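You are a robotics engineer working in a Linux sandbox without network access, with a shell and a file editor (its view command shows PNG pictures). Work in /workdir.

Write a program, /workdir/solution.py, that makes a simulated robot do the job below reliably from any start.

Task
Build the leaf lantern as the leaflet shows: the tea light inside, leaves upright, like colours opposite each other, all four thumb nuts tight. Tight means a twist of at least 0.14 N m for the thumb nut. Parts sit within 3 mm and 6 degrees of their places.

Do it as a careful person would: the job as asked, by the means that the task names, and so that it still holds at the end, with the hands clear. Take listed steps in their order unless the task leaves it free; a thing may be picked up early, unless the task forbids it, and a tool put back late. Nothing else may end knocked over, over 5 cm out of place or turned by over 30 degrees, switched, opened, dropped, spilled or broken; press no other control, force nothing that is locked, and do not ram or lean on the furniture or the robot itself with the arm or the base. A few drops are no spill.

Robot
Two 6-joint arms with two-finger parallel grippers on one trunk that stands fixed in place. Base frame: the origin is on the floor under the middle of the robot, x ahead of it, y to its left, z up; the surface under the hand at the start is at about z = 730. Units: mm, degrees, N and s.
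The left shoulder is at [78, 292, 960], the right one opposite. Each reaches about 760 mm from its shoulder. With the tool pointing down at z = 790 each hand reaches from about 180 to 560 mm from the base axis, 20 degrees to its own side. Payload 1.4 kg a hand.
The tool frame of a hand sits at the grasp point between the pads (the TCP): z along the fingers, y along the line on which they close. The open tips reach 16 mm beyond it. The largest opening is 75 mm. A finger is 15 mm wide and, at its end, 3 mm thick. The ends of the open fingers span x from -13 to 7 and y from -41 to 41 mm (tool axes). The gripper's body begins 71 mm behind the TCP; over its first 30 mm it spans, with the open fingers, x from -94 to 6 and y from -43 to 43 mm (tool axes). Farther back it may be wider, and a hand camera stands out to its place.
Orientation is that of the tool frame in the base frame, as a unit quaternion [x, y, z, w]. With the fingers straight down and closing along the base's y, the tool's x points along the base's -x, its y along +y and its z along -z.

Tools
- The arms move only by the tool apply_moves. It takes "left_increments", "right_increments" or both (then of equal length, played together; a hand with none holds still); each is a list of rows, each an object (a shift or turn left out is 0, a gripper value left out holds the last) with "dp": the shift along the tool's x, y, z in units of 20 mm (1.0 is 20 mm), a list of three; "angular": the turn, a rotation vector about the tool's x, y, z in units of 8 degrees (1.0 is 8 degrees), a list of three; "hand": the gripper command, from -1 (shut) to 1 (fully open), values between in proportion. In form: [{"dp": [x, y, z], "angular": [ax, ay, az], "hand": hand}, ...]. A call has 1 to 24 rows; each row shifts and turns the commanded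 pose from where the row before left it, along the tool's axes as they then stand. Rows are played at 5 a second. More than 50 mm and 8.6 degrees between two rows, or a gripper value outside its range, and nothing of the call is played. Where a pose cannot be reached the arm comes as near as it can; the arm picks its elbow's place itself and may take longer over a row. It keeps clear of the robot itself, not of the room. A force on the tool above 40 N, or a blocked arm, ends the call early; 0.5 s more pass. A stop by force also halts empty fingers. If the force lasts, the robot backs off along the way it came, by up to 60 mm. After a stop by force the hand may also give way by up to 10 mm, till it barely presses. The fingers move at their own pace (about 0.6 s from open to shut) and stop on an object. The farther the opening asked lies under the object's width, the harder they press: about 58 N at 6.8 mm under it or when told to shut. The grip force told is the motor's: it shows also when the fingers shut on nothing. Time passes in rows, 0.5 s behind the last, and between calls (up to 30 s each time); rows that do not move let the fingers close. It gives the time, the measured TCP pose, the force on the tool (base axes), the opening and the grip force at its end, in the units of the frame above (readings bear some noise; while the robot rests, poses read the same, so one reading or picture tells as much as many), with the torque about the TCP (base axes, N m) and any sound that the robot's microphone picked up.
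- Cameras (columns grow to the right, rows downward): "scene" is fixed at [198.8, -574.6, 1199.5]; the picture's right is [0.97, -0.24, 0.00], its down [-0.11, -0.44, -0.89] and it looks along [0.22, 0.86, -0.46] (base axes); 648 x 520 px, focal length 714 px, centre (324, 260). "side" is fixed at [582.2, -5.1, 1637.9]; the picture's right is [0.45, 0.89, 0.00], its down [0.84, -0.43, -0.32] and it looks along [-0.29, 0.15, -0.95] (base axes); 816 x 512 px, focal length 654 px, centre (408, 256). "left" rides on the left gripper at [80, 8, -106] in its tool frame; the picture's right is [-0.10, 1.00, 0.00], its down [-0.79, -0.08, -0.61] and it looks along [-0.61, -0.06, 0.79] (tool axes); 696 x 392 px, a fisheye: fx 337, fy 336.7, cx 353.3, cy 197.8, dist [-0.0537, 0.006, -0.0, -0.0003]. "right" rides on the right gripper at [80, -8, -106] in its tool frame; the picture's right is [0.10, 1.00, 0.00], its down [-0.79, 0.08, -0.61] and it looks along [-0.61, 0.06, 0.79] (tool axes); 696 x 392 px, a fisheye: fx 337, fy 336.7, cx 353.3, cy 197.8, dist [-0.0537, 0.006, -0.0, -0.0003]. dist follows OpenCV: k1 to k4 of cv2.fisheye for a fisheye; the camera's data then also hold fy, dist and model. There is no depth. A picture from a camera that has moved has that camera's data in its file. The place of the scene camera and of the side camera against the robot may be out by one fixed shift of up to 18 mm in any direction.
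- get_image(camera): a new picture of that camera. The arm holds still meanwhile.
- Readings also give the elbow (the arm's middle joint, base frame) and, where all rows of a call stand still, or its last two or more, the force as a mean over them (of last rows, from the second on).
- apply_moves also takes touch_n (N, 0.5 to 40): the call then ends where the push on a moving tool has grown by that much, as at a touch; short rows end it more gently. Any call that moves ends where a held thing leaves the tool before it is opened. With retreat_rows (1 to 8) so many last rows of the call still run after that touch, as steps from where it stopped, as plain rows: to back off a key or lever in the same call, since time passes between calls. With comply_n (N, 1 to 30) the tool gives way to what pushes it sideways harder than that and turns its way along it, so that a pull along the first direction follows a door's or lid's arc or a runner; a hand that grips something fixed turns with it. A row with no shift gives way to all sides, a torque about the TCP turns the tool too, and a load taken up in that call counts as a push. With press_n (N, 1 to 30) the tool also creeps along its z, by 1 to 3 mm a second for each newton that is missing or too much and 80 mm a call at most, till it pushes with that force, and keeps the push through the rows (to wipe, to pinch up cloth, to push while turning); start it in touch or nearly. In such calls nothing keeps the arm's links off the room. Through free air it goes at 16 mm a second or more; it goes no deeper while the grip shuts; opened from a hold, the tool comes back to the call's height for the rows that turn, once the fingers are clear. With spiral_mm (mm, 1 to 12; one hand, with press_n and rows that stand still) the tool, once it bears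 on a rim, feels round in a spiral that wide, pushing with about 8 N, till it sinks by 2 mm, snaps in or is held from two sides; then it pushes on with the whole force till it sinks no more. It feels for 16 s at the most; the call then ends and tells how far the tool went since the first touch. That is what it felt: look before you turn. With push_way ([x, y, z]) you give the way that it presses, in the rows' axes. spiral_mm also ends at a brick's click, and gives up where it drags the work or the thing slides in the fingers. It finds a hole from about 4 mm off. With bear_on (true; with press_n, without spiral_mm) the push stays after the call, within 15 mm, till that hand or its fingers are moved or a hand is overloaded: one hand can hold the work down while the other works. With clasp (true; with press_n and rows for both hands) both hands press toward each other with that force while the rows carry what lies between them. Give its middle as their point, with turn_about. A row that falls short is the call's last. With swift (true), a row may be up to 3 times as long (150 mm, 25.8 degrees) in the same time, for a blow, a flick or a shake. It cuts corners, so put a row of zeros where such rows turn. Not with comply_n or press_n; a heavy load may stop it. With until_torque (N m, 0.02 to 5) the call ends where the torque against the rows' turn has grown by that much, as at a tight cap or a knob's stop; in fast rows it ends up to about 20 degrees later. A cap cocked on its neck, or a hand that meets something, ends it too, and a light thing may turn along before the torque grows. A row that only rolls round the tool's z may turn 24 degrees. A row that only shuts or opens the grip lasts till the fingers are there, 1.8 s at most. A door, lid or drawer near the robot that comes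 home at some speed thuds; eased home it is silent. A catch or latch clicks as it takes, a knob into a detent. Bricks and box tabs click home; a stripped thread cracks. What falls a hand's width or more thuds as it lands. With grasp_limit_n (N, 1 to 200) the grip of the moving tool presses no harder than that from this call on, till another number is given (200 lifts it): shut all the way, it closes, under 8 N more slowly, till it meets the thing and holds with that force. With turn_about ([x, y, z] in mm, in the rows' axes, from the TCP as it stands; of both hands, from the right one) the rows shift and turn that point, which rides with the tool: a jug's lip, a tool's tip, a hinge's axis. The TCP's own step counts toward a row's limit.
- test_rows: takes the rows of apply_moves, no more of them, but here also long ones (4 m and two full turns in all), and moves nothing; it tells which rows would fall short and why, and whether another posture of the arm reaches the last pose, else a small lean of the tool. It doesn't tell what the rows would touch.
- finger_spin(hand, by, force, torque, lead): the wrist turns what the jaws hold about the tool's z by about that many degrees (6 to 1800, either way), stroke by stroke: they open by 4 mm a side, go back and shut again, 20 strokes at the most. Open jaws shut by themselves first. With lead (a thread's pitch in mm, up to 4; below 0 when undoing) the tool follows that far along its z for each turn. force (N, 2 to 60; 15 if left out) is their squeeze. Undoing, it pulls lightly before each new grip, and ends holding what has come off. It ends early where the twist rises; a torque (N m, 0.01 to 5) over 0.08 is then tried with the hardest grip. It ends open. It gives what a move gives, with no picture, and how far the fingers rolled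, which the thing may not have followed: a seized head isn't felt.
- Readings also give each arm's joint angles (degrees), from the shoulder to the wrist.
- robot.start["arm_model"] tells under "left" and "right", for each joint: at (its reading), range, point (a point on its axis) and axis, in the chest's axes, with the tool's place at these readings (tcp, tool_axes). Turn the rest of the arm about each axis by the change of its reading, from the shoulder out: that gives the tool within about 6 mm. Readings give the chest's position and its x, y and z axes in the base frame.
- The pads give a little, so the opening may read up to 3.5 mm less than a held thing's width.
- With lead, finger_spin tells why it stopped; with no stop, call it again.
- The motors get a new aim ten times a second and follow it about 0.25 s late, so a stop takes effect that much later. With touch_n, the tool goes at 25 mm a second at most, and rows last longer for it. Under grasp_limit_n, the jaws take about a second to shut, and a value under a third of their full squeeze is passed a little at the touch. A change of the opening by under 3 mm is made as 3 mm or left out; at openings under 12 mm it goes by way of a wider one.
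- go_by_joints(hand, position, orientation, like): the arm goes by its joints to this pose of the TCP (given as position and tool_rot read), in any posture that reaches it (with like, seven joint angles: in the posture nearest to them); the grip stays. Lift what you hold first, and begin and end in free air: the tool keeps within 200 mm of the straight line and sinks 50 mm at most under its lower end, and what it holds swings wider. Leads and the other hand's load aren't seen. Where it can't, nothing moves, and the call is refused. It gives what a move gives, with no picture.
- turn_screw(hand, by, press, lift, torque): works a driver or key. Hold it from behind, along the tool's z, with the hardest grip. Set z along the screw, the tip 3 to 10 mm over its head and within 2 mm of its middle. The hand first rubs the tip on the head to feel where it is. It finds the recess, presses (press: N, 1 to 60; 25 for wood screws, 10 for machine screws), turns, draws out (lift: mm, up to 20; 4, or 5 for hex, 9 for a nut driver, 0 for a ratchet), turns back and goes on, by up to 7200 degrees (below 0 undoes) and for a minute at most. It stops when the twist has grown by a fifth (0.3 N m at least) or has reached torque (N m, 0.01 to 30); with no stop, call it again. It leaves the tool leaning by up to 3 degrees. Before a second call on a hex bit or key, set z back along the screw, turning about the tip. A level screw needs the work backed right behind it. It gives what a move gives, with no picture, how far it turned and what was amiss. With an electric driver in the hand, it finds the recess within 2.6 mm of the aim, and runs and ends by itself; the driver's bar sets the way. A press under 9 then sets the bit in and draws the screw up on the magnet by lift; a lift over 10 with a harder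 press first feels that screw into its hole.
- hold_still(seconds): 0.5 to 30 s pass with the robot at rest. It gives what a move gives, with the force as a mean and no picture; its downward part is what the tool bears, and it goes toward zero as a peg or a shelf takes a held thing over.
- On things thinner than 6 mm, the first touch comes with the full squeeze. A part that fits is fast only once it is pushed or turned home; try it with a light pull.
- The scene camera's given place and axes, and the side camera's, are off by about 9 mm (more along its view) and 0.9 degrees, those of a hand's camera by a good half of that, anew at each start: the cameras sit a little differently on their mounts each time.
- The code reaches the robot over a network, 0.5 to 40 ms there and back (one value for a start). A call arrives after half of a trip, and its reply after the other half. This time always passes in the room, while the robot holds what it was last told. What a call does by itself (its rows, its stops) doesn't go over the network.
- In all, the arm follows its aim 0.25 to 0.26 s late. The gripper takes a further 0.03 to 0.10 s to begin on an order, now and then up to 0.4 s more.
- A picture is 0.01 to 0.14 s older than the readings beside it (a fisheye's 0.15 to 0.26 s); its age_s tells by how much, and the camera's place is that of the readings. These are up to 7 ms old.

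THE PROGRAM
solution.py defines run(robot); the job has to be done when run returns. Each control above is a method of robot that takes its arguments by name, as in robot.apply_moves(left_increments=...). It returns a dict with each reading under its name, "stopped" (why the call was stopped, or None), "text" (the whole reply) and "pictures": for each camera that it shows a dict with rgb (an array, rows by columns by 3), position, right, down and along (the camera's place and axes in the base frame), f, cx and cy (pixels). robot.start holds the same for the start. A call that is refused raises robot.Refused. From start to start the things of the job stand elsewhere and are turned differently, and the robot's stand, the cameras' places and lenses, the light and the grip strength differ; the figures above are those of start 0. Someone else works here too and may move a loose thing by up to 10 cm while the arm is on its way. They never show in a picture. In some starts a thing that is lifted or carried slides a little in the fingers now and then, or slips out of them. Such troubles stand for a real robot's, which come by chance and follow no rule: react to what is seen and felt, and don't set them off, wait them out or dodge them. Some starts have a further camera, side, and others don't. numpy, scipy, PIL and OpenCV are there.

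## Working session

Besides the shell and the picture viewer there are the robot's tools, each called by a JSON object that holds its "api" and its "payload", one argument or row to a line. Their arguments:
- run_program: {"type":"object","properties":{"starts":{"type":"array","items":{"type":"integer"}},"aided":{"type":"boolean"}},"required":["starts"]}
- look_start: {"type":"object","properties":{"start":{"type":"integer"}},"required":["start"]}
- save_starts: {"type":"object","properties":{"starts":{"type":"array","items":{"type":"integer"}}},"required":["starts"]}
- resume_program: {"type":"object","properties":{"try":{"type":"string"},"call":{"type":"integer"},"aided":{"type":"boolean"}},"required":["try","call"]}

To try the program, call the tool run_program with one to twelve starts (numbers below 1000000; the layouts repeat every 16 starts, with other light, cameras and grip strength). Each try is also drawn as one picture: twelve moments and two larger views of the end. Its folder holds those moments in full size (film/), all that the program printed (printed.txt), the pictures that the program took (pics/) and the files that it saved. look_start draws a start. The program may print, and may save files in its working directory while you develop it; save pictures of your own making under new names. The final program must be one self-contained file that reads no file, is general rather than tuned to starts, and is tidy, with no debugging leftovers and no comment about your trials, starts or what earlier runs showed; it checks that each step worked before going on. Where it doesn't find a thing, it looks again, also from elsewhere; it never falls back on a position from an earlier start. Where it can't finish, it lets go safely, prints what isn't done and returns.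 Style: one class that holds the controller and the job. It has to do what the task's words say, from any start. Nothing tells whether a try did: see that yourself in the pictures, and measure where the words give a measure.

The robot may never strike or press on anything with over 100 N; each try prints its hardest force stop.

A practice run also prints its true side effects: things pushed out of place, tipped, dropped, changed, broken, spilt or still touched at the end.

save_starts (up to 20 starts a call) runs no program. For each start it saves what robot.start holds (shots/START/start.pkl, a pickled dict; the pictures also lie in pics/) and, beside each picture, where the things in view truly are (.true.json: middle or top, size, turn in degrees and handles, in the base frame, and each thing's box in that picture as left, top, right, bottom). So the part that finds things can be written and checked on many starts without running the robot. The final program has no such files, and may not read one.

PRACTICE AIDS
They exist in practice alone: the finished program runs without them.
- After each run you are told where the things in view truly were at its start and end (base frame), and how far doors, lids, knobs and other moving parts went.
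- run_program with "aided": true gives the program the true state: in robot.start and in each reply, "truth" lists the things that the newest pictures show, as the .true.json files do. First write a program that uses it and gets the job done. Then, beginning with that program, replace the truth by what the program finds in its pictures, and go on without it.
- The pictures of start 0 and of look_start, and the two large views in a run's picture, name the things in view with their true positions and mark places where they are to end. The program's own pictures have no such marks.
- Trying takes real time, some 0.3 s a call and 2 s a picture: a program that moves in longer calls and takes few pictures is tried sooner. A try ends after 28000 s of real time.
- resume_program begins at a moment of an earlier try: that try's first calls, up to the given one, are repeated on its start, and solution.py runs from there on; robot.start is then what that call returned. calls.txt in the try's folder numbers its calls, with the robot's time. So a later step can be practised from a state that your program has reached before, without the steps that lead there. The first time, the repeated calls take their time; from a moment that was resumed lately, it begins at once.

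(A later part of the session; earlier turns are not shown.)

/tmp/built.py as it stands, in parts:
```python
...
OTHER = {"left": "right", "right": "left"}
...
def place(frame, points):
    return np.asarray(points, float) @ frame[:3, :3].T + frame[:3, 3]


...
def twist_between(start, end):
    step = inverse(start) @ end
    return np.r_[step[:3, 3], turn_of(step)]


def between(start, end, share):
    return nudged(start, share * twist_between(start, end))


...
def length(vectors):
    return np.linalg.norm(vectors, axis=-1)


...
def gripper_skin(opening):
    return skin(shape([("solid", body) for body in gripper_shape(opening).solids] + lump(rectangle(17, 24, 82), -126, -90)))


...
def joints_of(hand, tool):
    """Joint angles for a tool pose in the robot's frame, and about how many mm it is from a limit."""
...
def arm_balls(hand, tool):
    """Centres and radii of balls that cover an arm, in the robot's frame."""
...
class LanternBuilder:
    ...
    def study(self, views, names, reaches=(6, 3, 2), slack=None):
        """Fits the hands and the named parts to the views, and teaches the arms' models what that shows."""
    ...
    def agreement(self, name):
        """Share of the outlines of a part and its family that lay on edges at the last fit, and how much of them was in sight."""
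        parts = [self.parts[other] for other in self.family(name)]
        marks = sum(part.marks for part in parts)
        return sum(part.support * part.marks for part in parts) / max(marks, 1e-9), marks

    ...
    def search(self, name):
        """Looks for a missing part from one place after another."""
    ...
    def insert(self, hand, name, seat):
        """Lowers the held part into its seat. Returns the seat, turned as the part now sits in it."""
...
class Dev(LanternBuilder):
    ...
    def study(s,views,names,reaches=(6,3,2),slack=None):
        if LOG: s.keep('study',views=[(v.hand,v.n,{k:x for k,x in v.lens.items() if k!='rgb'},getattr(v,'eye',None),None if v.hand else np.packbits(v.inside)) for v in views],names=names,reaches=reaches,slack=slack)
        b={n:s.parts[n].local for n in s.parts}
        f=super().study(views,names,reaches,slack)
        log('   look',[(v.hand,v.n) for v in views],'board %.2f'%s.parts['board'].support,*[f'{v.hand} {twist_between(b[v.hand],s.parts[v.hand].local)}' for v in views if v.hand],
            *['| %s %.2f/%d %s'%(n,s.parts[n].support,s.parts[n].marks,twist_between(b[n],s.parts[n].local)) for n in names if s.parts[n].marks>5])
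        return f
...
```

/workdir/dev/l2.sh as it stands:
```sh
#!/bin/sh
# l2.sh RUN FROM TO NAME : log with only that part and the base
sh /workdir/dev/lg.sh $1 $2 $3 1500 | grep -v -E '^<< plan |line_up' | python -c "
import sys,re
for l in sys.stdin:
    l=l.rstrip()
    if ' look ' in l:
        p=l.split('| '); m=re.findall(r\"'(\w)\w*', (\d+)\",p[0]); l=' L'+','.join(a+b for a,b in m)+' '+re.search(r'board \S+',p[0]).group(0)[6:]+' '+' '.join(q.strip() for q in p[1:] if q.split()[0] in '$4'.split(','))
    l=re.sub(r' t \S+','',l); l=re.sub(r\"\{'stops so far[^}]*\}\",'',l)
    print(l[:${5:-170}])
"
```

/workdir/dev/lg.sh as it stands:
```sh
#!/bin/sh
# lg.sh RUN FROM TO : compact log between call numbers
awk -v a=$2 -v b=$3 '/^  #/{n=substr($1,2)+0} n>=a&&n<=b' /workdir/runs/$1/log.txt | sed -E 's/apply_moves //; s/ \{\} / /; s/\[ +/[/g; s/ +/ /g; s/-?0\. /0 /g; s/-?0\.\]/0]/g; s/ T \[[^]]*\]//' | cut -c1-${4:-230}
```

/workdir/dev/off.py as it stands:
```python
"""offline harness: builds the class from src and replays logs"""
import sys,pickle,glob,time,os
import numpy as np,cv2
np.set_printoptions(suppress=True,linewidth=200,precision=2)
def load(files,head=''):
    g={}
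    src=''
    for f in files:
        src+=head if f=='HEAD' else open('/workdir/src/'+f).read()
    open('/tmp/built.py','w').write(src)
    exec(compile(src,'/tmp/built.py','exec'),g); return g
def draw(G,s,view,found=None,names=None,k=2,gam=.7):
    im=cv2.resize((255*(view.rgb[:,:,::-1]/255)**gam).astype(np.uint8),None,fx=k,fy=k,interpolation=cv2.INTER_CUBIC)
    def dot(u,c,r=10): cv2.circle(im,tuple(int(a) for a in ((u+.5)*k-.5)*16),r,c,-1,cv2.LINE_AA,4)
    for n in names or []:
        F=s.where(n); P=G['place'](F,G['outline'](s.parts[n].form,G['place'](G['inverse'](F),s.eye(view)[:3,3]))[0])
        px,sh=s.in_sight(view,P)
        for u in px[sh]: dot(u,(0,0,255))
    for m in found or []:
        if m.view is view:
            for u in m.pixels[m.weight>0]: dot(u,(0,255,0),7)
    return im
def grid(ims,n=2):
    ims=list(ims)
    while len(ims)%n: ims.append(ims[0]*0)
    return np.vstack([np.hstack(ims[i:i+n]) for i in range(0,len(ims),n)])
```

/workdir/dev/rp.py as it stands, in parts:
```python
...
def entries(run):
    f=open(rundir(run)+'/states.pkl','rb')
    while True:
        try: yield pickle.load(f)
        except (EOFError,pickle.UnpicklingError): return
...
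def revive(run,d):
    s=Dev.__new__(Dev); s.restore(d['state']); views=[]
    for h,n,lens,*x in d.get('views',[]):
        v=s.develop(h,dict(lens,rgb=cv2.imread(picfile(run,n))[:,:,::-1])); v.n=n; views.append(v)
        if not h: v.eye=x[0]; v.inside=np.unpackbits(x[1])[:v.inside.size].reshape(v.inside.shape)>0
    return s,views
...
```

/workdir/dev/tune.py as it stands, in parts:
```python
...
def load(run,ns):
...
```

```bash
cd /workdir/dev; cat > /tmp/b1.py <<'E'
import sys; sys.path.insert(0,'/workdir/dev')
from rp import *
import re
D=pickle.load(open('/workdir/runs/022_start12/tr.pkl','rb'))
B=[];A=[]
for tag,h,steps,oth,w,wo,r in D:
    m=re.search(r"\(row (\d+): ([^;]*); short by (\S+) mm",r['text'])
    if not m: 
        if tag=='body': B.append((h,steps[-1],w,False))
        continue
    k=int(m.group(1))-1
    if k<4: continue
    f=between(steps[k],steps[k-1],min(1,float(m.group(3))/10))
    if 'body' in m.group(2): B.append((h,f,w,True))
    elif 'other' in m.group(2): A.append((h,f,w,oth,wo))
pickle.dump((B,A),open('/tmp/BA.pkl','wb'))
print(len(B),sum(b[3] for b in B),len(A))
# distance of the skin from the box
def dist(P,top=868,front=160):
    return np.hypot(np.maximum(P[:,0]-front,0),np.maximum(P[:,2]-top,0))-np.maximum(np.minimum(front-P[:,0],top-P[:,2]),0)
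rows=[]
for h,f,w,hit in B:
    if not hit: continue
    S=gripper_skin(round(w)); P=place(f,S); d=dist(P); i=d.argmin()
    rows.append((round(d[i]),*P[i].round(),*S[i].round(),w))
rows.sort()
for r in rows[::3]: print(*r)
E
python /tmp/b1.py
```

```text
260 216 132
-42 118.0 454.0 802.0 99.0 -24.0 -126.0 74.9
-24 93.0 -159.0 844.0 99.0 -24.0 -90.0 30.2
-18 100.0 330.0 850.0 99.0 -24.0 -90.0 74.9
-16 133.0 98.0 852.0 65.0 -24.0 -90.0 30.2
-16 144.0 163.0 743.0 7.0 -18.0 16.0 30.2
-15 145.0 -45.0 804.0 99.0 24.0 -126.0 74.9
-14 142.0 309.0 854.0 99.0 -24.0 -90.0 30.2
-13 147.0 -55.0 744.0 7.0 -40.0 16.0 74.9
-12 148.0 -178.0 854.0 99.0 -24.0 -102.0 74.9
-9 130.0 -54.0 859.0 65.0 -24.0 -90.0 30.2
-9 151.0 -216.0 858.0 99.0 24.0 -103.0 74.9
-8 152.0 141.0 837.0 -94.0 44.0 -101.0 30.2
-7 140.0 -342.0 861.0 65.0 -24.0 -90.0 74.9
-6 154.0 -4.0 861.0 99.0 24.0 -119.0 74.9
-5 129.0 200.0 863.0 99.0 -24.0 -90.0 30.2
-5 154.0 -122.0 863.0 99.0 -24.0 -122.0 74.9
-5 155.0 -72.0 836.0 99.0 24.0 -126.0 30.2
-4 156.0 -246.0 758.0 7.0 -40.0 16.0 74.9
-3 103.0 -29.0 865.0 99.0 -24.0 -90.0 74.9
-3 157.0 48.0 863.0 7.0 -34.0 -38.0 30.2
-2 62.0 -7.0 866.0 99.0 -24.0 -90.0 74.9
-2 158.0 -53.0 864.0 7.0 58.0 -43.0 74.9
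-2 158.0 49.0 864.0 7.0 -32.0 -35.0 30.2
-1 156.0 -388.0 867.0 99.0 -20.0 -90.0 30.2
-1 159.0 -87.0 865.0 -59.0 -57.0 -41.0 74.9
-1 159.0 -34.0 863.0 -94.0 44.0 -101.0 30.2
-1 159.0 64.0 866.0 7.0 23.0 -12.0 30.2
0 98.0 -208.0 868.0 99.0 -24.0 -90.0 74.9
0 159.0 378.0 868.0 -26.0 52.0 -27.0 74.9
0 160.0 -312.0 826.0 6.0 44.0 -101.0 30.2
0 160.0 -56.0 865.0 -62.0 -35.0 -43.0 30.2
0 160.0 39.0 868.0 7.0 34.0 -38.0 30.2
0 160.0 54.0 865.0 -94.0 -44.0 -101.0 30.2
0 160.0 169.0 866.0 -94.0 -44.0 -88.0 30.2
1 160.0 -24.0 869.0 7.0 23.0 -12.0 30.2
1 161.0 -252.0 866.0 6.0 44.0 -82.0 30.2
1 161.0 -28.0 867.0 -24.0 -44.0 -68.0 30.2
1 161.0 11.0 868.0 7.0 -45.0 -12.0 74.9
1 161.0 177.0 868.0 -14.0 -62.0 -51.0 74.9
2 161.0 -286.0 869.0 99.0 -24.0 -94.0 74.9
2 162.0 -359.0 789.0 7.0 18.0 16.0 30.2
2 162.0 -112.0 862.0 -94.0 44.0 -68.0 30.2
2 162.0 -29.0 868.0 -35.0 -50.0 -25.0 74.9
2 162.0 33.0 854.0 7.0 -62.0 -54.0 74.9
2 162.0 118.0 855.0 99.0 -24.0 -126.0 30.2
2 162.0 140.0 866.0 7.0 55.0 -35.0 74.9
2 162.0 343.0 867.0 -26.0 43.0 -8.0 74.9
3 163.0 -422.0 853.0 7.0 -62.0 -54.0 74.9
3 163.0 -225.0 819.0 6.0 -44.0 -68.0 30.2
3 163.0 -62.0 868.0 7.0 44.0 -6.0 74.9
3 163.0 21.0 815.0 -94.0 -62.0 -71.0 74.9
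3 163.0 75.0 842.0 -94.0 -62.0 -54.0 74.9
3 163.0 127.0 846.0 7.0 -18.0 16.0 30.2
3 163.0 184.0 867.0 -20.0 -42.0 0.0 74.9
4 164.0 -253.0 818.0 7.0 -40.0 16.0 74.9
4 164.0 -44.0 867.0 -20.0 -42.0 0.0 74.9
4 164.0 21.0 834.0 -94.0 -62.0 -54.0 74.9
4 164.0 119.0 867.0 7.0 -22.0 -6.0 30.2
5 165.0 -414.0 818.0 7.0 -40.0 16.0 74.9
5 165.0 -12.0 819.0 -94.0 62.0 -71.0 74.9
5 165.0 348.0 846.0 7.0 40.0 16.0 74.9
6 166.0 317.0 853.0 7.0 62.0 -54.0 74.9
15 136.0 388.0 883.0 7.0 -40.0 16.0 74.9
15 160.0 -231.0 883.0 7.0 18.0 16.0 30.2
16 176.0 -351.0 787.0 7.0 -40.0 16.0 74.9
27 186.0 276.0 877.0 7.0 -48.0 -20.0 74.9
45 135.0 238.0 913.0 99.0 -24.0 -90.0 30.2
45 143.0 -320.0 913.0 7.0 16.0 16.0 30.2
45 152.0 -221.0 913.0 7.0 -18.0 16.0 30.2
46 144.0 -334.0 914.0 -8.0 15.0 16.0 30.2
69 154.0 -331.0 937.0 99.0 -24.0 -90.0 30.2
84 239.0 332.0 896.0 7.0 20.0 2.0 30.2
```

```bash
cd /workdir/dev; cat > /tmp/b2.py <<'E'
import sys; sys.path.insert(0,'/workdir/dev')
from rp import *
B,A=pickle.load(open('/tmp/BA.pkl','rb'))
for h,f,w,hit in B:
    x,y,z=place(f,gripper_skin(round(w))).T
    box=((x<168)&(z<876)).any(); r=np.hypot(x-60,np.abs(y)-300)[z<1030].min()
    if hit and not box: print('hit r %.0f'%r,joints_of(h,f)[0].round(),end='; ')
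print()
print('free',sorted(round(np.hypot(*(np.abs(place(f,gripper_skin(round(w)))[:,:2])-[60,300]).T).min()) for h,f,w,hit in B if not hit)[:10])
def hb(op): return np.array([[x, side * y, z, radius] for side in (-1, 1) for x, y, z, radius in (
    (0, op/2, 0, 18), (-15, op/2+5, -38, 30), (-60, op/2+5, -55, 30), (-15, 22, -85, 38), (-70, 22, -85, 38), (-44, 0, -130, 45), (30, 0, -120, 20), (82, 6, -108, 32))])
out=[]
for h,f,w,o,wo in A:
    def g(a,b): d=length(a[:,None,:3]-b[:,:3])-a[:,3:]-b[:,3]; return d.min(),np.unravel_index(d.argmin(),d.shape)
    a,b=arm_balls(h,f),arm_balls(OTHER[h],o); g0=g(a,b)[0]
    for bb,t,op in((a,f,w),(b,o,wo)): H=hb(op); bb[14:]=np.c_[place(t,H[:,:3]),H[:,3]]
    g1,ij=g(a,b)
    d=cKDTree(place(f,gripper_skin(round(w)))).query(place(o,gripper_skin(round(wo))))[0].min()
    out.append((round(g1),round(g0),round(d),*ij))
out.sort(); print([tuple(map(int,o)) for o in out[::3]],out[-4:])
E
python /tmp/b2.py
```

```text
hit r 208 [-90.  18. 105.  61.  49. -96.]; hit r 64 [-21. -30. 138.  71.  91.  47.]; hit r 42 [  6. -13. 136.  62.  91.  -8.]; hit r 70 [ 28. -29. 143.  67.  96. 107.]; hit r 38 [  7. -27. 152.  42.  95.  22.]; hit r 53 [ -6. -24. 136.  74.  86.  30.]; hit r 59 [   3.  -32.  138.   79.   70. -105.]; hit r 67 [-31. -22. 143.  65.  83.  52.]; hit r 59 [  8.   6. 140.  48.  92.  -6.]; hit r 56 [ 21. -14. 135.  57.  90.   1.]; hit r 61 [-23. -19. 147.  41.  95.  26.]; hit r 59 [ -3.  14. 142.  41.  91.  -2.]; hit r 59 [ 39.  -8. 133.  78. 100. -22.]; hit r 28 [ 29. -33. 145.  57.  86. -22.]; hit r 67 [  0. -38. 147.  32.  86.  -5.]; hit r 59 [-11. -34. 140.  74.  90. -47.]; hit r 52 [ 16. -32. 140.  47.  89.  -3.]; hit r 22 [ -5. -32. 139.  75.  91. -21.]; hit r 19 [ 31. -60. 148.  66.  70. -35.]; hit r 65 [-20. -35. 152.  27.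  85.  -6.]; hit r 255 [-89.   8. 110.  62.  50. -90.]; hit r 46 [ -1. -30. 138.  51.  92.   5.]; hit r 55 [  4. -24. 141.  45.  86. -11.]; hit r 60 [ 43. -33. 140.  75.  91. -48.]; hit r 57 [ -8.   4. 147.  32.  91. -13.]; hit r 43 [  8. -33. 147.  42.  98.  17.]; hit r 56 [ -3. -41. 141.  79. 101.  85.]; hit r 39 [ 15. -28. 136.  56.  92.   8.]; hit r 58 [ -5. -40. 141.  77.  80. -77.]; hit r 45 [-23. -32. 139.  74.  90. -32.]; hit r 65 [ 41. -36. 147.  68.  87. -70.]; 
free [3, 35, 40, 46, 55, 58, 71, 74, 75, 76]
[(-61, -61, 0, 18, 18), (-60, -60, 0, 18, 26), (-57, -57, 0, 21, 17), (-54, -54, 1, 18, 18), (-51, -51, 1, 18, 18), (-50, -50, 0, 26, 26), (-49, -45, 0, 26, 16), (-46, -44, 0, 18, 16), (-44, -45, 0, 26, 18), (-43, -43, 1, 18, 26), (-42, -40, 1, 25, 16), (-41, -41, 1, 18, 26), (-39, -42, 1, 18, 26), (-38, -54, 1, 25, 18), (-37, -37, 0, 20, 18), (-34, -48, 0, 17, 18), (-34, -36, 1, 26, 18), (-34, -24, 0, 25, 16), (-33, -33, 1, 26, 18), (-32, -32, 0, 26, 26), (-31, -33, 0, 25, 24), (-29, -27, 0, 17, 24), (-28, -28, 0, 26, 26), (-27, -28, 0, 26, 26), (-24, -45, 1, 18, 26), (-23, -27, 0, 17, 26), (-21, -28, 1, 17, 26), (-20, -25, 1, 18, 26), (-19, -39, 1, 21, 26), (-17, -34, 1, 18, 18), (-16, -28, 1, 25, 18), (-14, -24, 1, 17, 16), (-13, -21, 10, 26, 26), (-10, -35, 16, 26, 18), (-9, -20, 11, 17, 26), (-7, -12, 14, 18, 26), (-5, -14, 10, 17, 26), (-2, -2, 17, 26, 17), (-1, -17, 15, 26, 26), (0, -8, 24, 17, 26), (1, -11, 14, 29, 17), (3, 3, 22, 29, 21), (5, -13, 19, 18, 26), (15, -8, 42, 17, 25)] [(9, 9, 26, np.int64(29), np.int64(21)), (15, -8, 42, np.int64(17), np.int64(25)), (16, 16, 42, np.int64(18), np.int64(17)), (17, -3, 42, np.int64(26), np.int64(17))]
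```

```bash
cd /workdir; for r in 021_start4 021_start12 021_start14 021_start17 021_start19 021_start21 021_start32 021_start38; do echo "== $r"; grep -n -E "choose_site|>> shift_base|>> pick (left|right) base|MARK.*(clear|bring)|>> set_aside" runs/$r/log.txt | sed -E 's/ +/ /g' | cut -c1-150 | head -12; done
```

```text
== 021_start4
56:<< choose_site <[55.07 -0.01 1.03] z[-0. -0. 1.] yaw -0> 16.4s
108:== MARK 85 clear t=158
109:== MARK 85 bring t=158
== 021_start12
42:<< choose_site <[-92.13 -16.17 0. ] z[0. 0. 1.] yaw 0> 67.9s
77:>> set_aside light seat<[ 0. 0. 12.] z[0. 0. 1.] yaw 0>
177:>> set_aside nut0
220:>> set_aside nut1
265:>> set_aside nut2
308:>> set_aside nut3
349:== MARK 178 clear t=225
350:>> shift_base <[-92.13 -16.17 0. ] z[0. 0. 1.] yaw 0>
352:>> pick right base <[-52.25 -50.82 96.58] z[ 0.32 0.12 -0.94] yaw -160>
383:== MARK 197 bring t=245
== 021_start14
82:<< choose_site <[ 38.9 -66.62 0. ] z[0. 0. 1.] yaw 0> 81.5s
138:>> set_aside nut0
171:>> set_aside nut3
219:== MARK 99 clear t=191
220:>> shift_base <[ 38.9 -66.62 0. ] z[0. 0. 1.] yaw 0>
222:>> pick right base <[-51.69 -51.69 96.58] z[ 0.24 0.24 -0.94] yaw -135>
242:== MARK 115 bring t=206
1244:>> set_aside nut0 seat<[ 50. 50. 122.6] z[0. 0. 1.] yaw 0>
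1329:>> set_aside nut0 seat<[ 50. 50. 122.6] z[0. 0. 1.] yaw 0>
1414:>> set_aside nut0 seat<[ 50. 50. 122.6] z[0. 0. 1.] yaw 0>
1499:>> set_aside nut0 seat<[ 50. 50. 122.6] z[0. 0. 1.] yaw 0>
1584:>> set_aside nut0 seat<[ 50. 50. 122.6] z[0. 0. 1.] yaw 0>
== 021_start17
59:<< choose_site <[-68.1 -8.4 0. ] z[0. 0. 1.] yaw 0> 69.5s
121:>> set_aside nut1
164:>> set_aside nut2
209:>> set_aside nut3
252:== MARK 138 clear t=186
253:>> shift_base <[-68.1 -8.4 0. ] z[0. 0. 1.] yaw 0>
255:>> pick right base <[-51.69 -51.69 96.58] z[ 0.24 0.24 -0.94] yaw -135>
290:== MARK 159 bring t=206
1731:>> shift_base <[55. 0. 1.] z[0. 0. 1.] yaw 0>
1733:>> pick right base <[ -2.07 -1.2 136.8 ] z[ 0.3 0.17 -0.94] yaw -150>
1765:== MARK 1176 bring t=1368
== 021_start19
79:<< choose_site <[ -6.89 -64.38 0. ] z[0. 0. 1.] yaw 0> 80.9s
144:>> set_aside nut2
186:== MARK 79 clear t=130
187:>> shift_base <[ -6.89 -64.38 0. ] z[0. 0. 1.] yaw 0>
189:>> pick right base <[-51.69 -51.69 96.58] z[ 0.24 0.24 -0.94] yaw -135>
212:== MARK 97 bring t=147
1276:>> set_aside nut1 seat<[ 50. 50. 122.6] z[0. 0. 1.] yaw 0>
1804:>> shift_base <[55. 0. 1.] z[0. 0. 1.] yaw 0>
1806:>> pick right base <[ -1.69 -1.69 136.8 ] z[ 0.24 0.24 -0.94] yaw -135>
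1839:== MARK 1191 bring t=1401
== 021_start21
49:<< choose_site <[-89.61 -59.34 0. ] z[0. 0. 1.] yaw 0> 58.4s
52:>> set_aside nut0
100:>> set_aside nut1
143:>> set_aside nut2
192:>> set_aside dome
238:== MARK 119 clear t=158
239:>> shift_base <[-89.61 -59.34 0. ] z[0. 0. 1.] yaw 0>
241:>> pick left base <[-51.69 51.69 96.58] z[ 0.24 -0.24 -0.94] yaw 135>
275:== MARK 139 bring t=176
== 021_start32
68:<< choose_site <[ 30.44 -101.61 0. ] z[0. 0. 1.] yaw 0> 64.5s
71:>> set_aside light
116:>> set_aside nut0
158:== MARK 73 clear t=125
159:>> shift_base <[ 30.44 -101.61 0. ] z[0. 0. 1.] yaw 0>
161:>> pick left base <[-52.25 50.82 96.58] z[ 0.32 -0.12 -0.94] yaw 160>
192:== MARK 90 bring t=143
1714:>> set_aside nut1 seat<[-50. -50. 122.6] z[0. 0. 1.] yaw 0>
1792:>> set_aside nut1
== 021_start38
55:<< choose_site <[55.06 0. 1.02] z[-0. -0. 1.] yaw -0> 58.2s
58:== MARK 32 clear t=52
59:== MARK 32 bring t=52
63:>> set_aside light seat<[ 0. 0. 12.] z[0. 0. 1.] yaw 0>
86:>> set_aside light seat<[ 0. 0. 12.] z[0. 0. 1.] yaw 0>
109:>> set_aside light seat<[ 0. 0. 12.] z[0. 0. 1.] yaw 0>
```

```bash
cd /workdir; sh dev/l2.sh 021_start17 146 162 base 150; sh dev/l2.sh 021_start32 80 93 base 150;  sh dev/l2.sh 021_start21 127 141 base 150
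```

```text
 #146 right 2 w 24.4 F [0.0, 0.0, 0.3]
 #147 right 1 {'grasp_limit_n': 200} w 5.5 F [-0.1, -0.9, -0.1]
 Lr148 0.99 base 0.96/323 [-0.29 0 0 0 0 -0.26]
 #149 right 5 w 5.2 F [3.0, 1.5, 0.4]
 Lr150 0.98 base 0.44/321 [0.61 0.47 0.84 0.56 -0.29 -0.28]
<< regain base False 0.5s
 Lr150 0.97 base 0.46/319 [0.49 0.98 1.09 0.7 -0.49 0.12]
 #151 right 6 w 5.5 F [2.4, 0.9, -0.3]
 Lr152 0.94 base 0.44/320 [-0.21 -0.56 -0.75 -0.68 0.28 0.12]
<< regain base False 0.5s
 Lr152 0.94 base 0.45/322 [-0.08 -0.07 -0.23 -0.17 0.15 0.02]
 #153 right 6 w 5.2 F [2.9, 0.5, 0.7]
 Lr154 0.93 base 0.38/322 [0.48 -0.43 0.19 -0.01 -0.24 -0.28]
<< regain base False 0.6s
 Lr154 0.93 base 0.40/322 [0.1 -0.2 -0.05 -0.04 -0.09 -0.03]
 #155 right 5 w 5.2 F [1.7, -0.4, 0.6]
 Lr156 0.95 base 0.48/322 [-0.51 -0.71 -0.51 -0.27 0.25 -0.12]
<< regain base False 0.5s
 Lr156 0.95 base 0.49/322 [-0.03 -0.15 -0.02 0 -0.03 -0.04]
>> let_go right base seat<[-68.1 -8.4 0 ] z[0 0 1.] yaw 0>
 #157 right 1 w 22.3 F [-1.4, -0.1, 0.0]
>> back_off right
 #158 right 4 w 22.3 F [0.4, 0.6, -0.2]
 Lr159 0.98 base 0.37/395 [-0.84 0.63 -0.03 0.05 0.13 0.29]
<< regain base True 0.5s
 Lr159 1.00 base 0.93/327 [-0.08 0.01 -0.01 -0.02 0.02 0 ]
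== MARK 159 bring t=206
>> install [light] seat<[0 0 12.] z[0 0 1.] yaw 0>
<< offset light [0.07 -0.06 -0.2 -0.08 0.12 30 ] 0.0s
== MARK 159 light t=206
>> install [post0 post1 post2 post3] seat<[50 -50 11.] z[0 0 1.] yaw 0>
>> fetch [post0 post1 post2 post3] seat<[50 -50 11.] z[0 0 1.] yaw 0>
<< lookout left None 0.1s
>> pick right post0 <[-3.5 0 76.06] z[0.5 0 -0.87] yaw 180>
>> travel right <[-53.5 150 124.06] z[0.5 0 -0.87] yaw 180> 35
 #160 right 13 w 35.4 F [0.4, 0.2, -0.5]
 Lr161 0.99 base 0.92/262 [0.31 -0.91 -0.03 0.1 0.07 0.02]
 #162 right 2 w 35.4 F [-2.3, -2.4, 0.3]
 Lr163 0.99 base 0.93/246 [0.05 -0.04 -0.13 -0.02 -0.09 0 ]
 #80 left 2 w 23.6 F [-0.4, 0.4, -0.8]
 #81 left 1 {'grasp_limit_n': 200} w 5.2 F [-0.5, 0.3, 0.9]
 Ll82 1.00 base 0.89/298 [-0.15 0.32 0 0 0 -0.25]
 #83 left 6 w 5.5 F [1.6, 5.2, 8.8]
 Ll84 0.94 base 0.52/298 [-0.72 -0.89 0.48 -0.58 0.12 -0.24]
<< regain base False 0.6s
 Ll84 0.96 base 0.50/292 [0.07 -0.94 0.53 -0.57 0.13 0.06]
 #85 left 7 w 5.4 F [1.5, 9.0, 14.1]
 Ll86 0.95 base 0.48/295 [-0.7 -0.83 0.1 -0.34 0.14 -0.54]
<< regain base True 0.7s
 Ll86 0.97 base 0.92/295 [0.01 -0.01 -0.01 0 0 0 ]
 #87 left 7 w 6.1 F [2.5, 20.2, 30.1]
<< follow_board False 0.0s
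 Ll88 0.46 base 0.45/305 [-0.48 -0.09 -0.23 -0.01 0.32 -0.13]
<< regain base True 0.5s
<< follow_board False 0.0s
 Ll88 0.34 base 0.58/285 [0.32 -0.09 0.53 0.02 -0.26 -0.26]
>> let_go left base seat<[30.44 -101.61 0 ] z[0 0 1.] yaw 0>
 #89 left 1 w 22.3 F [0.7, 0.5, 1.0]
>> back_off left
 Ll90 0.96 base 0.55/300 [0 0.36 0.02 0.48 -0.05 0.01]
<< regain base True 0.5s
 Ll90 0.99 base 0.89/353 [-0.05 0.09 0.01 0.04 0.04 -0.02]
== MARK 90 bring t=143
>> install [light] seat<[0 0 12.] z[0 0 1.] yaw 0>
>> fetch [light] seat<[0 0 12.] z[0 0 1.] yaw 0>
<< lookout left <[-68.28 82.14 197.94] z[0.25 -0.43 -0.87] yaw 120> 0.1s
>> travel left <[-68.28 82.14 197.94] z[0.25 -0.43 -0.87] yaw 120> 75
 #91 left 9 w 75.0 F [-0.6, -0.2, -1.9]
>> pick right light <[2.09 -2.09 22.67] z[-0.3 0.3 -0.91] yaw -45>
>> travel right <[-114.05 -172.77 67.67] z[0.04 0.42 -0.91] yaw -95> 52
 #92 right 24 w 52.0 F [0.4, -0.9, 0.7]
 #93 right 3 w 52.0 F [-0.9, -1.5, 0.1]
 Lr94 0.84 base 0.97/216 [0.1 2.14 -0.36 -0.6 0.44 0.08]
 #127 left 1 {'grasp_limit_n': 200} w 5.5 F [-3.1, 1.4, -0.1]
 Ll128 0.99 base 0.95/309 [0.19 0.17 0 0 0 -0.12]
 #129 left 6 w 5.2 F [3.3, 0.7, 4.2]
 Ll130 0.99 base 0.49/309 [0.24 0.07 -0.23 0.03 0.12 0.18]
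<< regain base False 0.5s
 Ll130 0.99 base 0.51/308 [0.34 -0.04 -0.26 0.03 0.09 0.26]
 #131 left 8 w 5.2 F [2.9, -0.7, 0.6]
 Ll132 0.96 base 0.48/308 [-0.06 0.35 -0.44 0.32 0.1 0.03]
<< regain base False 0.5s
 Ll132 0.96 base 0.49/309 [-0.01 -0.06 -0.2 0.05 0.11 0.06]
 #133 left 6 w 5.2 F [2.0, -1.0, -1.8]
 Ll134 0.96 base 0.53/309 [0.17 -0.07 0.01 -0.07 0.06 0.24]
<< regain base False 0.5s
 Ll134 0.97 base 0.55/308 [0.26 -0.2 0.01 -0.05 0 0.12]
 #135 left 6 w 5.2 F [1.5, -2.0, -2.4]
 Ll136 0.97 base 0.56/308 [-0.15 0.08 -0.3 0.01 0.17 0.1 ]
<< regain base False 0.4s
 Ll136 0.97 base 0.52/309 [0.07 0.06 -0.09 -0.02 -0.01 0.08]
>> let_go left base seat<[-89.61 -59.34 0 ] z[0 0 1.] yaw 0>
 #137 left 1 w 22.2 F [1.3, -1.1, -0.3]
>> back_off left
 #138 left 4 w 22.2 F [0.1, -0.1, -1.2]
 Ll139 0.99 base 0.54/363 [0.28 0.43 -0.06 0.26 -0.2 0.27]
<< regain base True 0.5s
 Ll139 1.00 base 0.91/312 [-0.04 0.02 0.01 0 0 -0.01]
== MARK 139 bring t=176
>> install [light] seat<[0 0 12.] z[0 0 1.] yaw 0>
>> fetch [light] seat<[0 0 12.] z[0 0 1.] yaw 0>
<< lookout left <[-221.51 81.87 196.85] z[0.35 -0.35 -0.87] yaw 135> 0.1s
>> travel left <[-221.51 81.87 196.85] z[0.35 -0.35 -0.87] yaw 135> 75
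 #140 left 6 w 75.0 F [1.9, -0.9, 1.1]
>> pick right light <[-2.86 -0.77 22.67] z[0.41 0.11 -0.91] yaw -165>
>> travel right <[-171.6 -234.41 67.32] z[0.39 0.13 -0.91] yaw -164> 52
 #141 right 4 w 51.5 F [1.1, 0.3, -0.4]
 Lr142 1.00 base 0.97/190 [0.15 0.41 0.08 -0.22 -0.06 -0.08]
```

```bash
cd /workdir; sh dev/l2.sh 021_start21 497 530 pane0,pane1,pane2,pane3 170 | head -40; echo; sh dev/l2.sh 021_start4 370 386 pane0,pane1,pane2,pane3 170 | cut -c1-200 | head -50
```

```text
 #498 left 11 w 74.8 F [0.3, 0.3, -0.5]
>> pick right pane3 <[-1.81 2.2 96.39] z[0.26 -0.31 -0.91] yaw -175>
>> travel right <[124.61 -236.84 128.26] z[0.35 0.26 -0.9 ] yaw -84> 22
 #499 right 15 w 22.0 F [-4.8, -0.7, 0.3]
 Lr500 0.92 pane3 0.34/84 [4.53 -2.59 0.01 -1.37 0 0.05] pane1 1.00/7 [0 -0.1 0.51 0.1 0.02 0.45] pane2 0.69/23 [0 0.25 -0.04 -0.24 0.01 -0.48]
>> lose pane3 is not where it was
!! TROUBLE 500 the pane is not where it was
>> recover
>> back_off left
>> back_off right
>> install [pane0 pane3] seat<[-50 0 11.] z[0 0 1.] yaw 90>
<< offset pane0 [0 -100 0 0 0 0] 0.0s
>> fetch [pane3] seat<[-50 0 11.] z[0 0 1.] yaw 90>
>> search pane3
>> travel right <[12.85 -230.51 165. ] z[0.21 0 -0.98] yaw 180> 75
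 #501 right 15 w 75.0 F [1.5, -0.2, 0.9]
 Lr502 0.90 
>> travel right <[-12.7 -108.38 165. ] z[0.36 -0.3 -0.88] yaw 140> 75
 #503 right 8 w 75.0 F [0.3, 0.1, 0.1]
 Lr504 0.89 
>> travel right <[-12.7 -352.64 165. ] z[0.36 0.3 -0.88] yaw -140> 75
 #505 right 15 w 75.0 F [2.0, -0.3, -0.5]
 Lr506 0.77 
<< locate pane3 False 0.0s
>> travel left <[-99.51 256.19 202.81] z[0.1 -0.03 -0.99] yaw -179> 75
 #507 left 16 w 74.8 F [-1.1, 0.0, 0.0]
 Ll508 0.97 
>> travel left <[-79.57 77.22 202.31] z[0.17 -0.02 -0.98] yaw -179> 75
 #509 left 8 w 74.8 F [-2.9, 1.8, -1.2]
 Ll510 0.99 
>> travel left <[-149.67 7.31 200.86] z[0.13 0 -0.99] yaw -174> 75
 #511 left 5 w 74.8 F [-0.5, 0.1, 0.3]
 Ll512 1.00 
<< locate pane3 False 0.0s
>> travel left <[-190.89 126.06 210.93] z[0.21 -0.05 -0.98] yaw 171> 75
 #513 left 6 w 74.8 F [0.0, -0.4, 1.0]
 Ll514 1.00 
>> travel left <[-243.17 126.06 208.19] z[-0.01 0.16 -0.99] yaw 92> 75
 #515 left 15 w 74.8 F [0.0, 1.2, -0.6]
 Ll516 1.00 

 #370 right 2 w 22.1 F [-0.5, -0.4, 0.3]
 Lr371 0.97 pane1 0.93/113 [0.16 -0.64 -0.01 -0.14 0.01 -0.11]
 #372 right 3 w 22.1 F [-1.5, 0.8, 1.2]
 Lr373 0.93 pane1 0.92/59 [0.12 -0.19 0 -0.16 0 -0.05]
 #374 right 2 w 22.1 F [0.7, 0.4, 0.3]
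 #375 right 1 {'grasp_limit_n': 200} w 2.1 F [-0.2, -1.1, 0.3]
 Lr376 0.99 pane1 0.67/111 [0.39 -0.55 0 0.12 0 -0.08]
 #377 right 5 w 2.1 F [0.3, 0.0, -0.1]
 Lr378 1.00 pane1 0.79/110 [-2.84 -0.13 0.01 -0.03 1.54 0.13]
>> insert right pane1 seat<[0 -50 11.] z[0 0 1.] yaw 0>
>> travel right <[53.3 -48.58 214.36] z[0.29 0 -0.96] yaw -180>
 #379 right 20 w 2.1 F [-3.7, -0.9, 5.1]
 Lr380,l381 0.96 pane1 0.76/197 [3.29 0.05 0.8 0.03 -1.9 -0.01] pane2 0.87/52 [0 -0.23 -0.29 0.22 -0.05 0.09] pane3 0.96/39 [0 -0.09 0.08 0.09 0.02 0.18]
 #382 right 2 w 2.1 F [-4.2, -0.9, 15.0]
>> bar right <[53.26 -50.49 206.68] z[0.26 0 -0.97] yaw -180> is held up by something
!! TROUBLE 382 the right hand is held up by something
>> recover
>> back_off left
>> back_off right
 #383 right 3 w 2.1 F [-2.1, -0.2, 0.0]
>> install [pane1 pane2] seat<[0 -50 11.] z[0 0 1.] yaw 0>
<< offset pane2 [0 99.78 -0.21 0.2 -0.03 0.06] 0.0s
>> fetch [pane1] seat<[0 -50 11.] z[0 0 1.] yaw 0>
<< lookout left <[-1.86 212.02 208.25] z[0.13 -0.48 -0.87] yaw 105> 0.2s
>> pick right pane1 <[-2.1 0.09 91.45] z[0.26 0 -0.97] yaw 180>
>> insert right pane1 seat<[0 -50 11.] z[0 0 1.] yaw 0>
>> travel right <[53.26 -50.5 213.68] z[0.26 0 -0.97] yaw -180>
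 #384 right 8 w 2.1 F [-2.0, 0.2, -0.3]
 Lr385,l386 0.97 pane1 0.89/199 [0.45 0.14 -0.27 0.07 -0.18 0.02] pane2 0.89/52 [0 0.06 0.01 -0.06 -0.03 -0.02] pane3 0.96/39 [0 -0.05 0.06 0.05 0 0.01]
```

```bash
cd /workdir/dev; python rp.py 021_start21 ../v/a.png 500,2,pane3,60 500,2,pane3,60,raw; cat > /tmp/r1.py <<'E'
import sys; sys.path.insert(0,'/workdir/dev')
from rp import *
run='021_start21'
for d in entries(run):
    if any(v[1]==500 and v[0] for v in d.get('views',[])): break
for reaches,g in (((12,6,3,2),3),((6,3,2),3),((3,2),3),((6,3,2),1)):
    s,views=revive(run,d); b=s.parts['pane3'].local; hb=s.parts['right'].local
    s.study(views,d['names'],reaches,{'pane3':g*np.array(s.parts['pane3'].slack)})
    print(reaches,g,s.agreement('pane3'),twist_between(b,s.parts['pane3'].local),twist_between(hb,s.parts['right'].local),s.parts['board'].support,s.parts['board'].marks)
E
python /tmp/r1.py
```

```text
(12, 6, 3, 2) 3 (np.float64(0.34390501316591204), np.float64(84.42734364387678)) [ 4.53 -2.59  0.01 -1.37  0.    0.05] [-3.29  0.47  0.34 -0.11 -0.24 -0.14] 0.9198187260661322 52.79829524178115
(6, 3, 2) 3 (np.float64(0.1987179436518275), np.float64(85.53710153748123)) [ 4.05 -0.74 -0.   -0.25  0.   -0.27] [-3.41  0.47  0.28 -0.11 -0.21 -0.14] 0.9207615000837587 53.43660189649186
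(3, 2) 3 (np.float64(0.05861400040906318), np.float64(85.303851726641)) [ 4.25  1.19  0.    0.85 -0.   -0.16] [-3.51  0.47  0.24 -0.11 -0.18 -0.14] 0.9198701763724144 52.86003777215297
(6, 3, 2) 1 (np.float64(0.2764806558568318), np.float64(82.93104286473219)) [ 0.49  0.02  0.    0.16 -0.01 -0.12] [-3.58  0.48  0.21 -0.11 -0.16 -0.14] 0.9217127841713542 54.0949540525762
```

View /workdir/v/a.png

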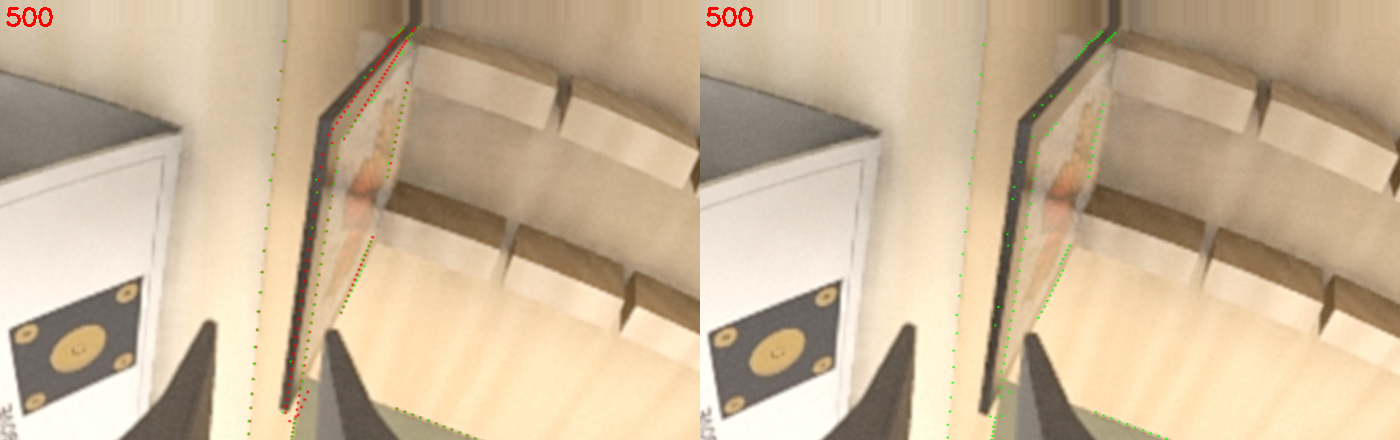

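```bash
cd /workdir; for a in "021_start12 204 208" "021_start14 86 91" "021_start38 240 246"; do set -- $a; echo "== $1"; sh dev/lg.sh $1 $2 $3 420 | grep -E "^ #|travel|TROUB" | cut -c1-420; done; grep -h "left the tool" runs/0*/log.txt | cut -c1-330 | head
```

```text
== 021_start12
 #205 left 1 {'grasp_limit_n': 200} t 254.9 w 19.4 F [-0.7, 0.0, 0.0] 
 #207 left 6 t 256.5 w 0.0 F [-0.8, -0.6, 0.3] stopped in row 6 (left hand): the held thing left the tool; the commanded pose is now the measured one 
!! TROUBLE 207 the post slipped out of the fingers
 #208 left 1 t 257.5 w 29.9 F [-0.6, -0.6, -0.2] 
>> travel left <[-119.51 315.41 165. ] z[0 0 -1.] yaw 180> 75
== 021_start14
 #86 left 5 t 167.2 w 20.4 F [2.2, -1.8, -0.7] 
>> travel left <[-120.3 16.5 65.23] z[0 -0.16 -0.99] yaw 90>
 #88 left 4 t 168.8 w 20.4 F [0.4, -0.1, 0.0] 
 #90 left 3 t 170.0 w 14.9 F [-0.8, -0.9, 13.4] 
!! TROUBLE 90 the thumb nut slipped out of the fingers
 #91 left 1 t 172.2 w 31.9 F [0.2, -0.8, 0.3] 
== 021_start38
 #240 left 2 t 292.5 w 35.3 F [-0.4, 0.4, -0.1] 
 #241 left 1 {'grasp_limit_n': 200} t 293.6 w 19.3 F [0.1, -0.8, -0.5] 
 #243 left 6 t 295.4 w 19.3 F [-0.3, 0.0, -0.9] 
>> travel left <[2.97 48.9 213.07] z[0.34 0 -0.94] yaw 180>
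 #245 left 10 t 297.1 w 0.0 F [-2.0, 1.4, -1.5] stopped in row 5 (left hand): the held thing left the tool; the commanded pose is now the measured one 
!! TROUBLE 245 the post slipped out of the fingers
 #246 left 1 t 298.0 w 30.1 F [0.1, 0.2, -0.2] 
>> travel left <[-70.86 127.16 165. ] z[0 0 -1.] yaw 180> 75
  #179 apply_moves left 16 {} t 163.8 w 0.0 F [-1.9, 1.2, -0.3] T [-0.04, -0.04, -0.05] stopped in row 9 (left hand): the held thing left the tool; the commanded pose is now the measured one {'heard': 'thud'}
  #207 apply_moves left 6 {} t 256.5 w 0.0 F [-0.8, -0.6, 0.3] T [0.0, 0.02, -0.04] stopped in row 6 (left hand): the held thing left the tool; the commanded pose is now the measured one 
  #245 apply_moves left 10 {} t 297.1 w 0.0 F [-2.0, 1.4, -1.5] T [0.01, 0.01, 0.0] stopped in row 5 (left hand): the held thing left the tool; the commanded pose is now the measured one 
```

```bash
cd /workdir/dev; python rp.py 021_start38 ../v/a.png 247 249 251 255; python - <<'E'
import cv2
im=cv2.imread('/workdir/v/a.png'); print(im.shape)
E
```

```text
(880, 1400, 3)
```

View /workdir/v/a.png

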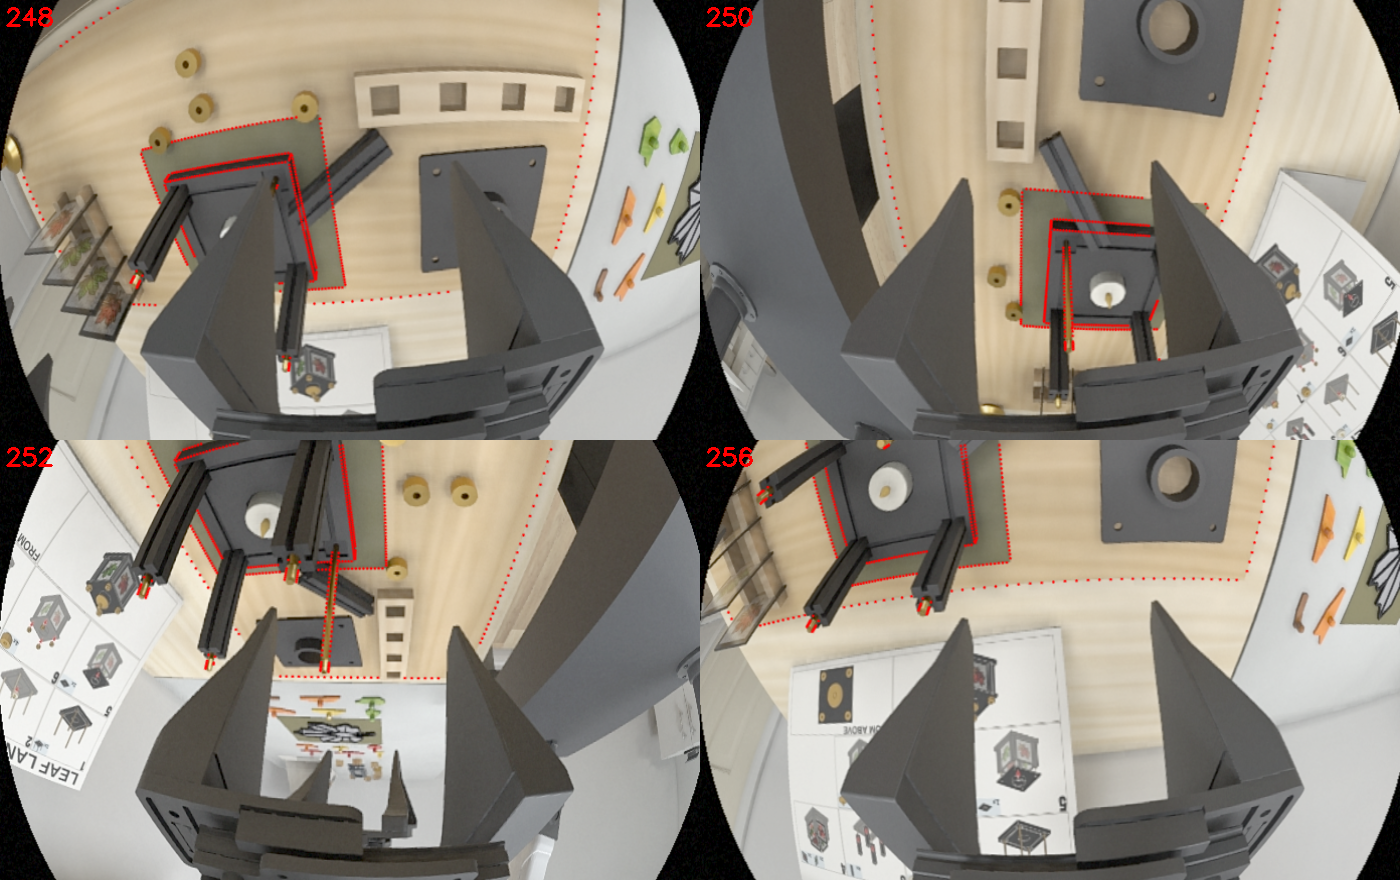

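```bash
cd /workdir/dev; sh lg.sh 021_start14 82 93 260 | grep -v "<< plan "; python rp.py 021_start14 ../v/a.png 85,2,nut0 87,2,nut0 89,2,nut0 93
```

```text
 #82 left 3 t 164.5 w 34.6 F [-0.8, 1.2, 1.1] 
 look [('left', 83)] board 0.95 left [-0.37 -0.51 -0.38 -0.01 0.01 0.03] | nut3 0.91/67 [0.21 -0.08 0 0 0 0 ] | base 0.75/189 [0.13 -0.04 0 0 0 0.03] | light 0.97/38 [0.02 0.01 -0.07 -0.07 -0.04 0 ]
 #84 left 1 {'grasp_limit_n': 200} t 165.5 w 20.4 F [0.4, 0.4, 2.1] 
 look [('left', 85)] board 0.99 left [0.23 -0.27 0.16 0.07 0.07 -0.04] | nut3 0.87/55 [-0.44 -0.24 0 0 0 0 ] | base 0.76/198 [0.03 -0.29 0 0 0 -0.08] | light 0.97/38 [0 -0.02 0.11 0.03 -0.01 0 ]
 #86 left 5 t 167.2 w 20.4 F [2.2, -1.8, -0.7] 
 look [('left', 87)] board 0.98 left [0.51 -0.82 0.76 0.19 0.17 0.03] | nut3 0.91/56 [0.12 0.04 0.06 -0.44 -0.03 0 ] | base 0.97/288 [-0.16 0.79 0 0 0 0.09] | light 0.97/39 [-0.03 -0.08 0.06 0.1 0.02 0 ]
>> insert left nut3 seat<[-120.2 14.8 0 ] z[0 0 1.] yaw -0>
>> travel left <[-120.3 16.5 65.23] z[0 -0.16 -0.99] yaw 90>
 #88 left 4 t 168.8 w 20.4 F [0.4, -0.1, 0.0] 
 look [('left', 89)] board 0.91 left [-0.67 0.41 -0.39 -0.04 -0.13 0.02] | nut3 0.88/56 [0.01 0.15 0.17 0.08 0 0 ] | base 0.87/280 [0.41 -0.31 0 0 0 -0.05] | light 0.95/39 [0 0.04 0.08 0.02 0.03 0 ]
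>> line_up left nut3 seat<[-120.2 14.8 0 ] z[0 0 1.] yaw -0> [0 0 3.] 2
 #90 left 3 t 170.0 w 14.9 F [-0.8, -0.9, 13.4] 
>> lose nut3 slipped out of the fingers
!! TROUBLE 90 the thumb nut slipped out of the fingers
>> recover
 #91 left 1 t 172.2 w 31.9 F [0.2, -0.8, 0.3] 
>> back_off left
 #92 left 5 t 173.7 w 31.9 F [1.6, -1.5, 0.1] 
>> back_off right
>> clear_site
>> search nut3
>> travel left <[-194.49 15.4 165. ] z[0 0 -1.] yaw 180> 75
 #93 left 22 t 179.1 w 75.0 F [-0.5, 0.9, -0.1] 
 look [('left', 94)] board 0.99 left [-1.85 0 0.02 0.13 -0.1 -0.24] | base 0.82/243 [0.18 0.03 0 0 0 -0.05]
>> travel left <[-136.65 84.34 165. ] z[0 0 -1.] yaw 100> 75
```

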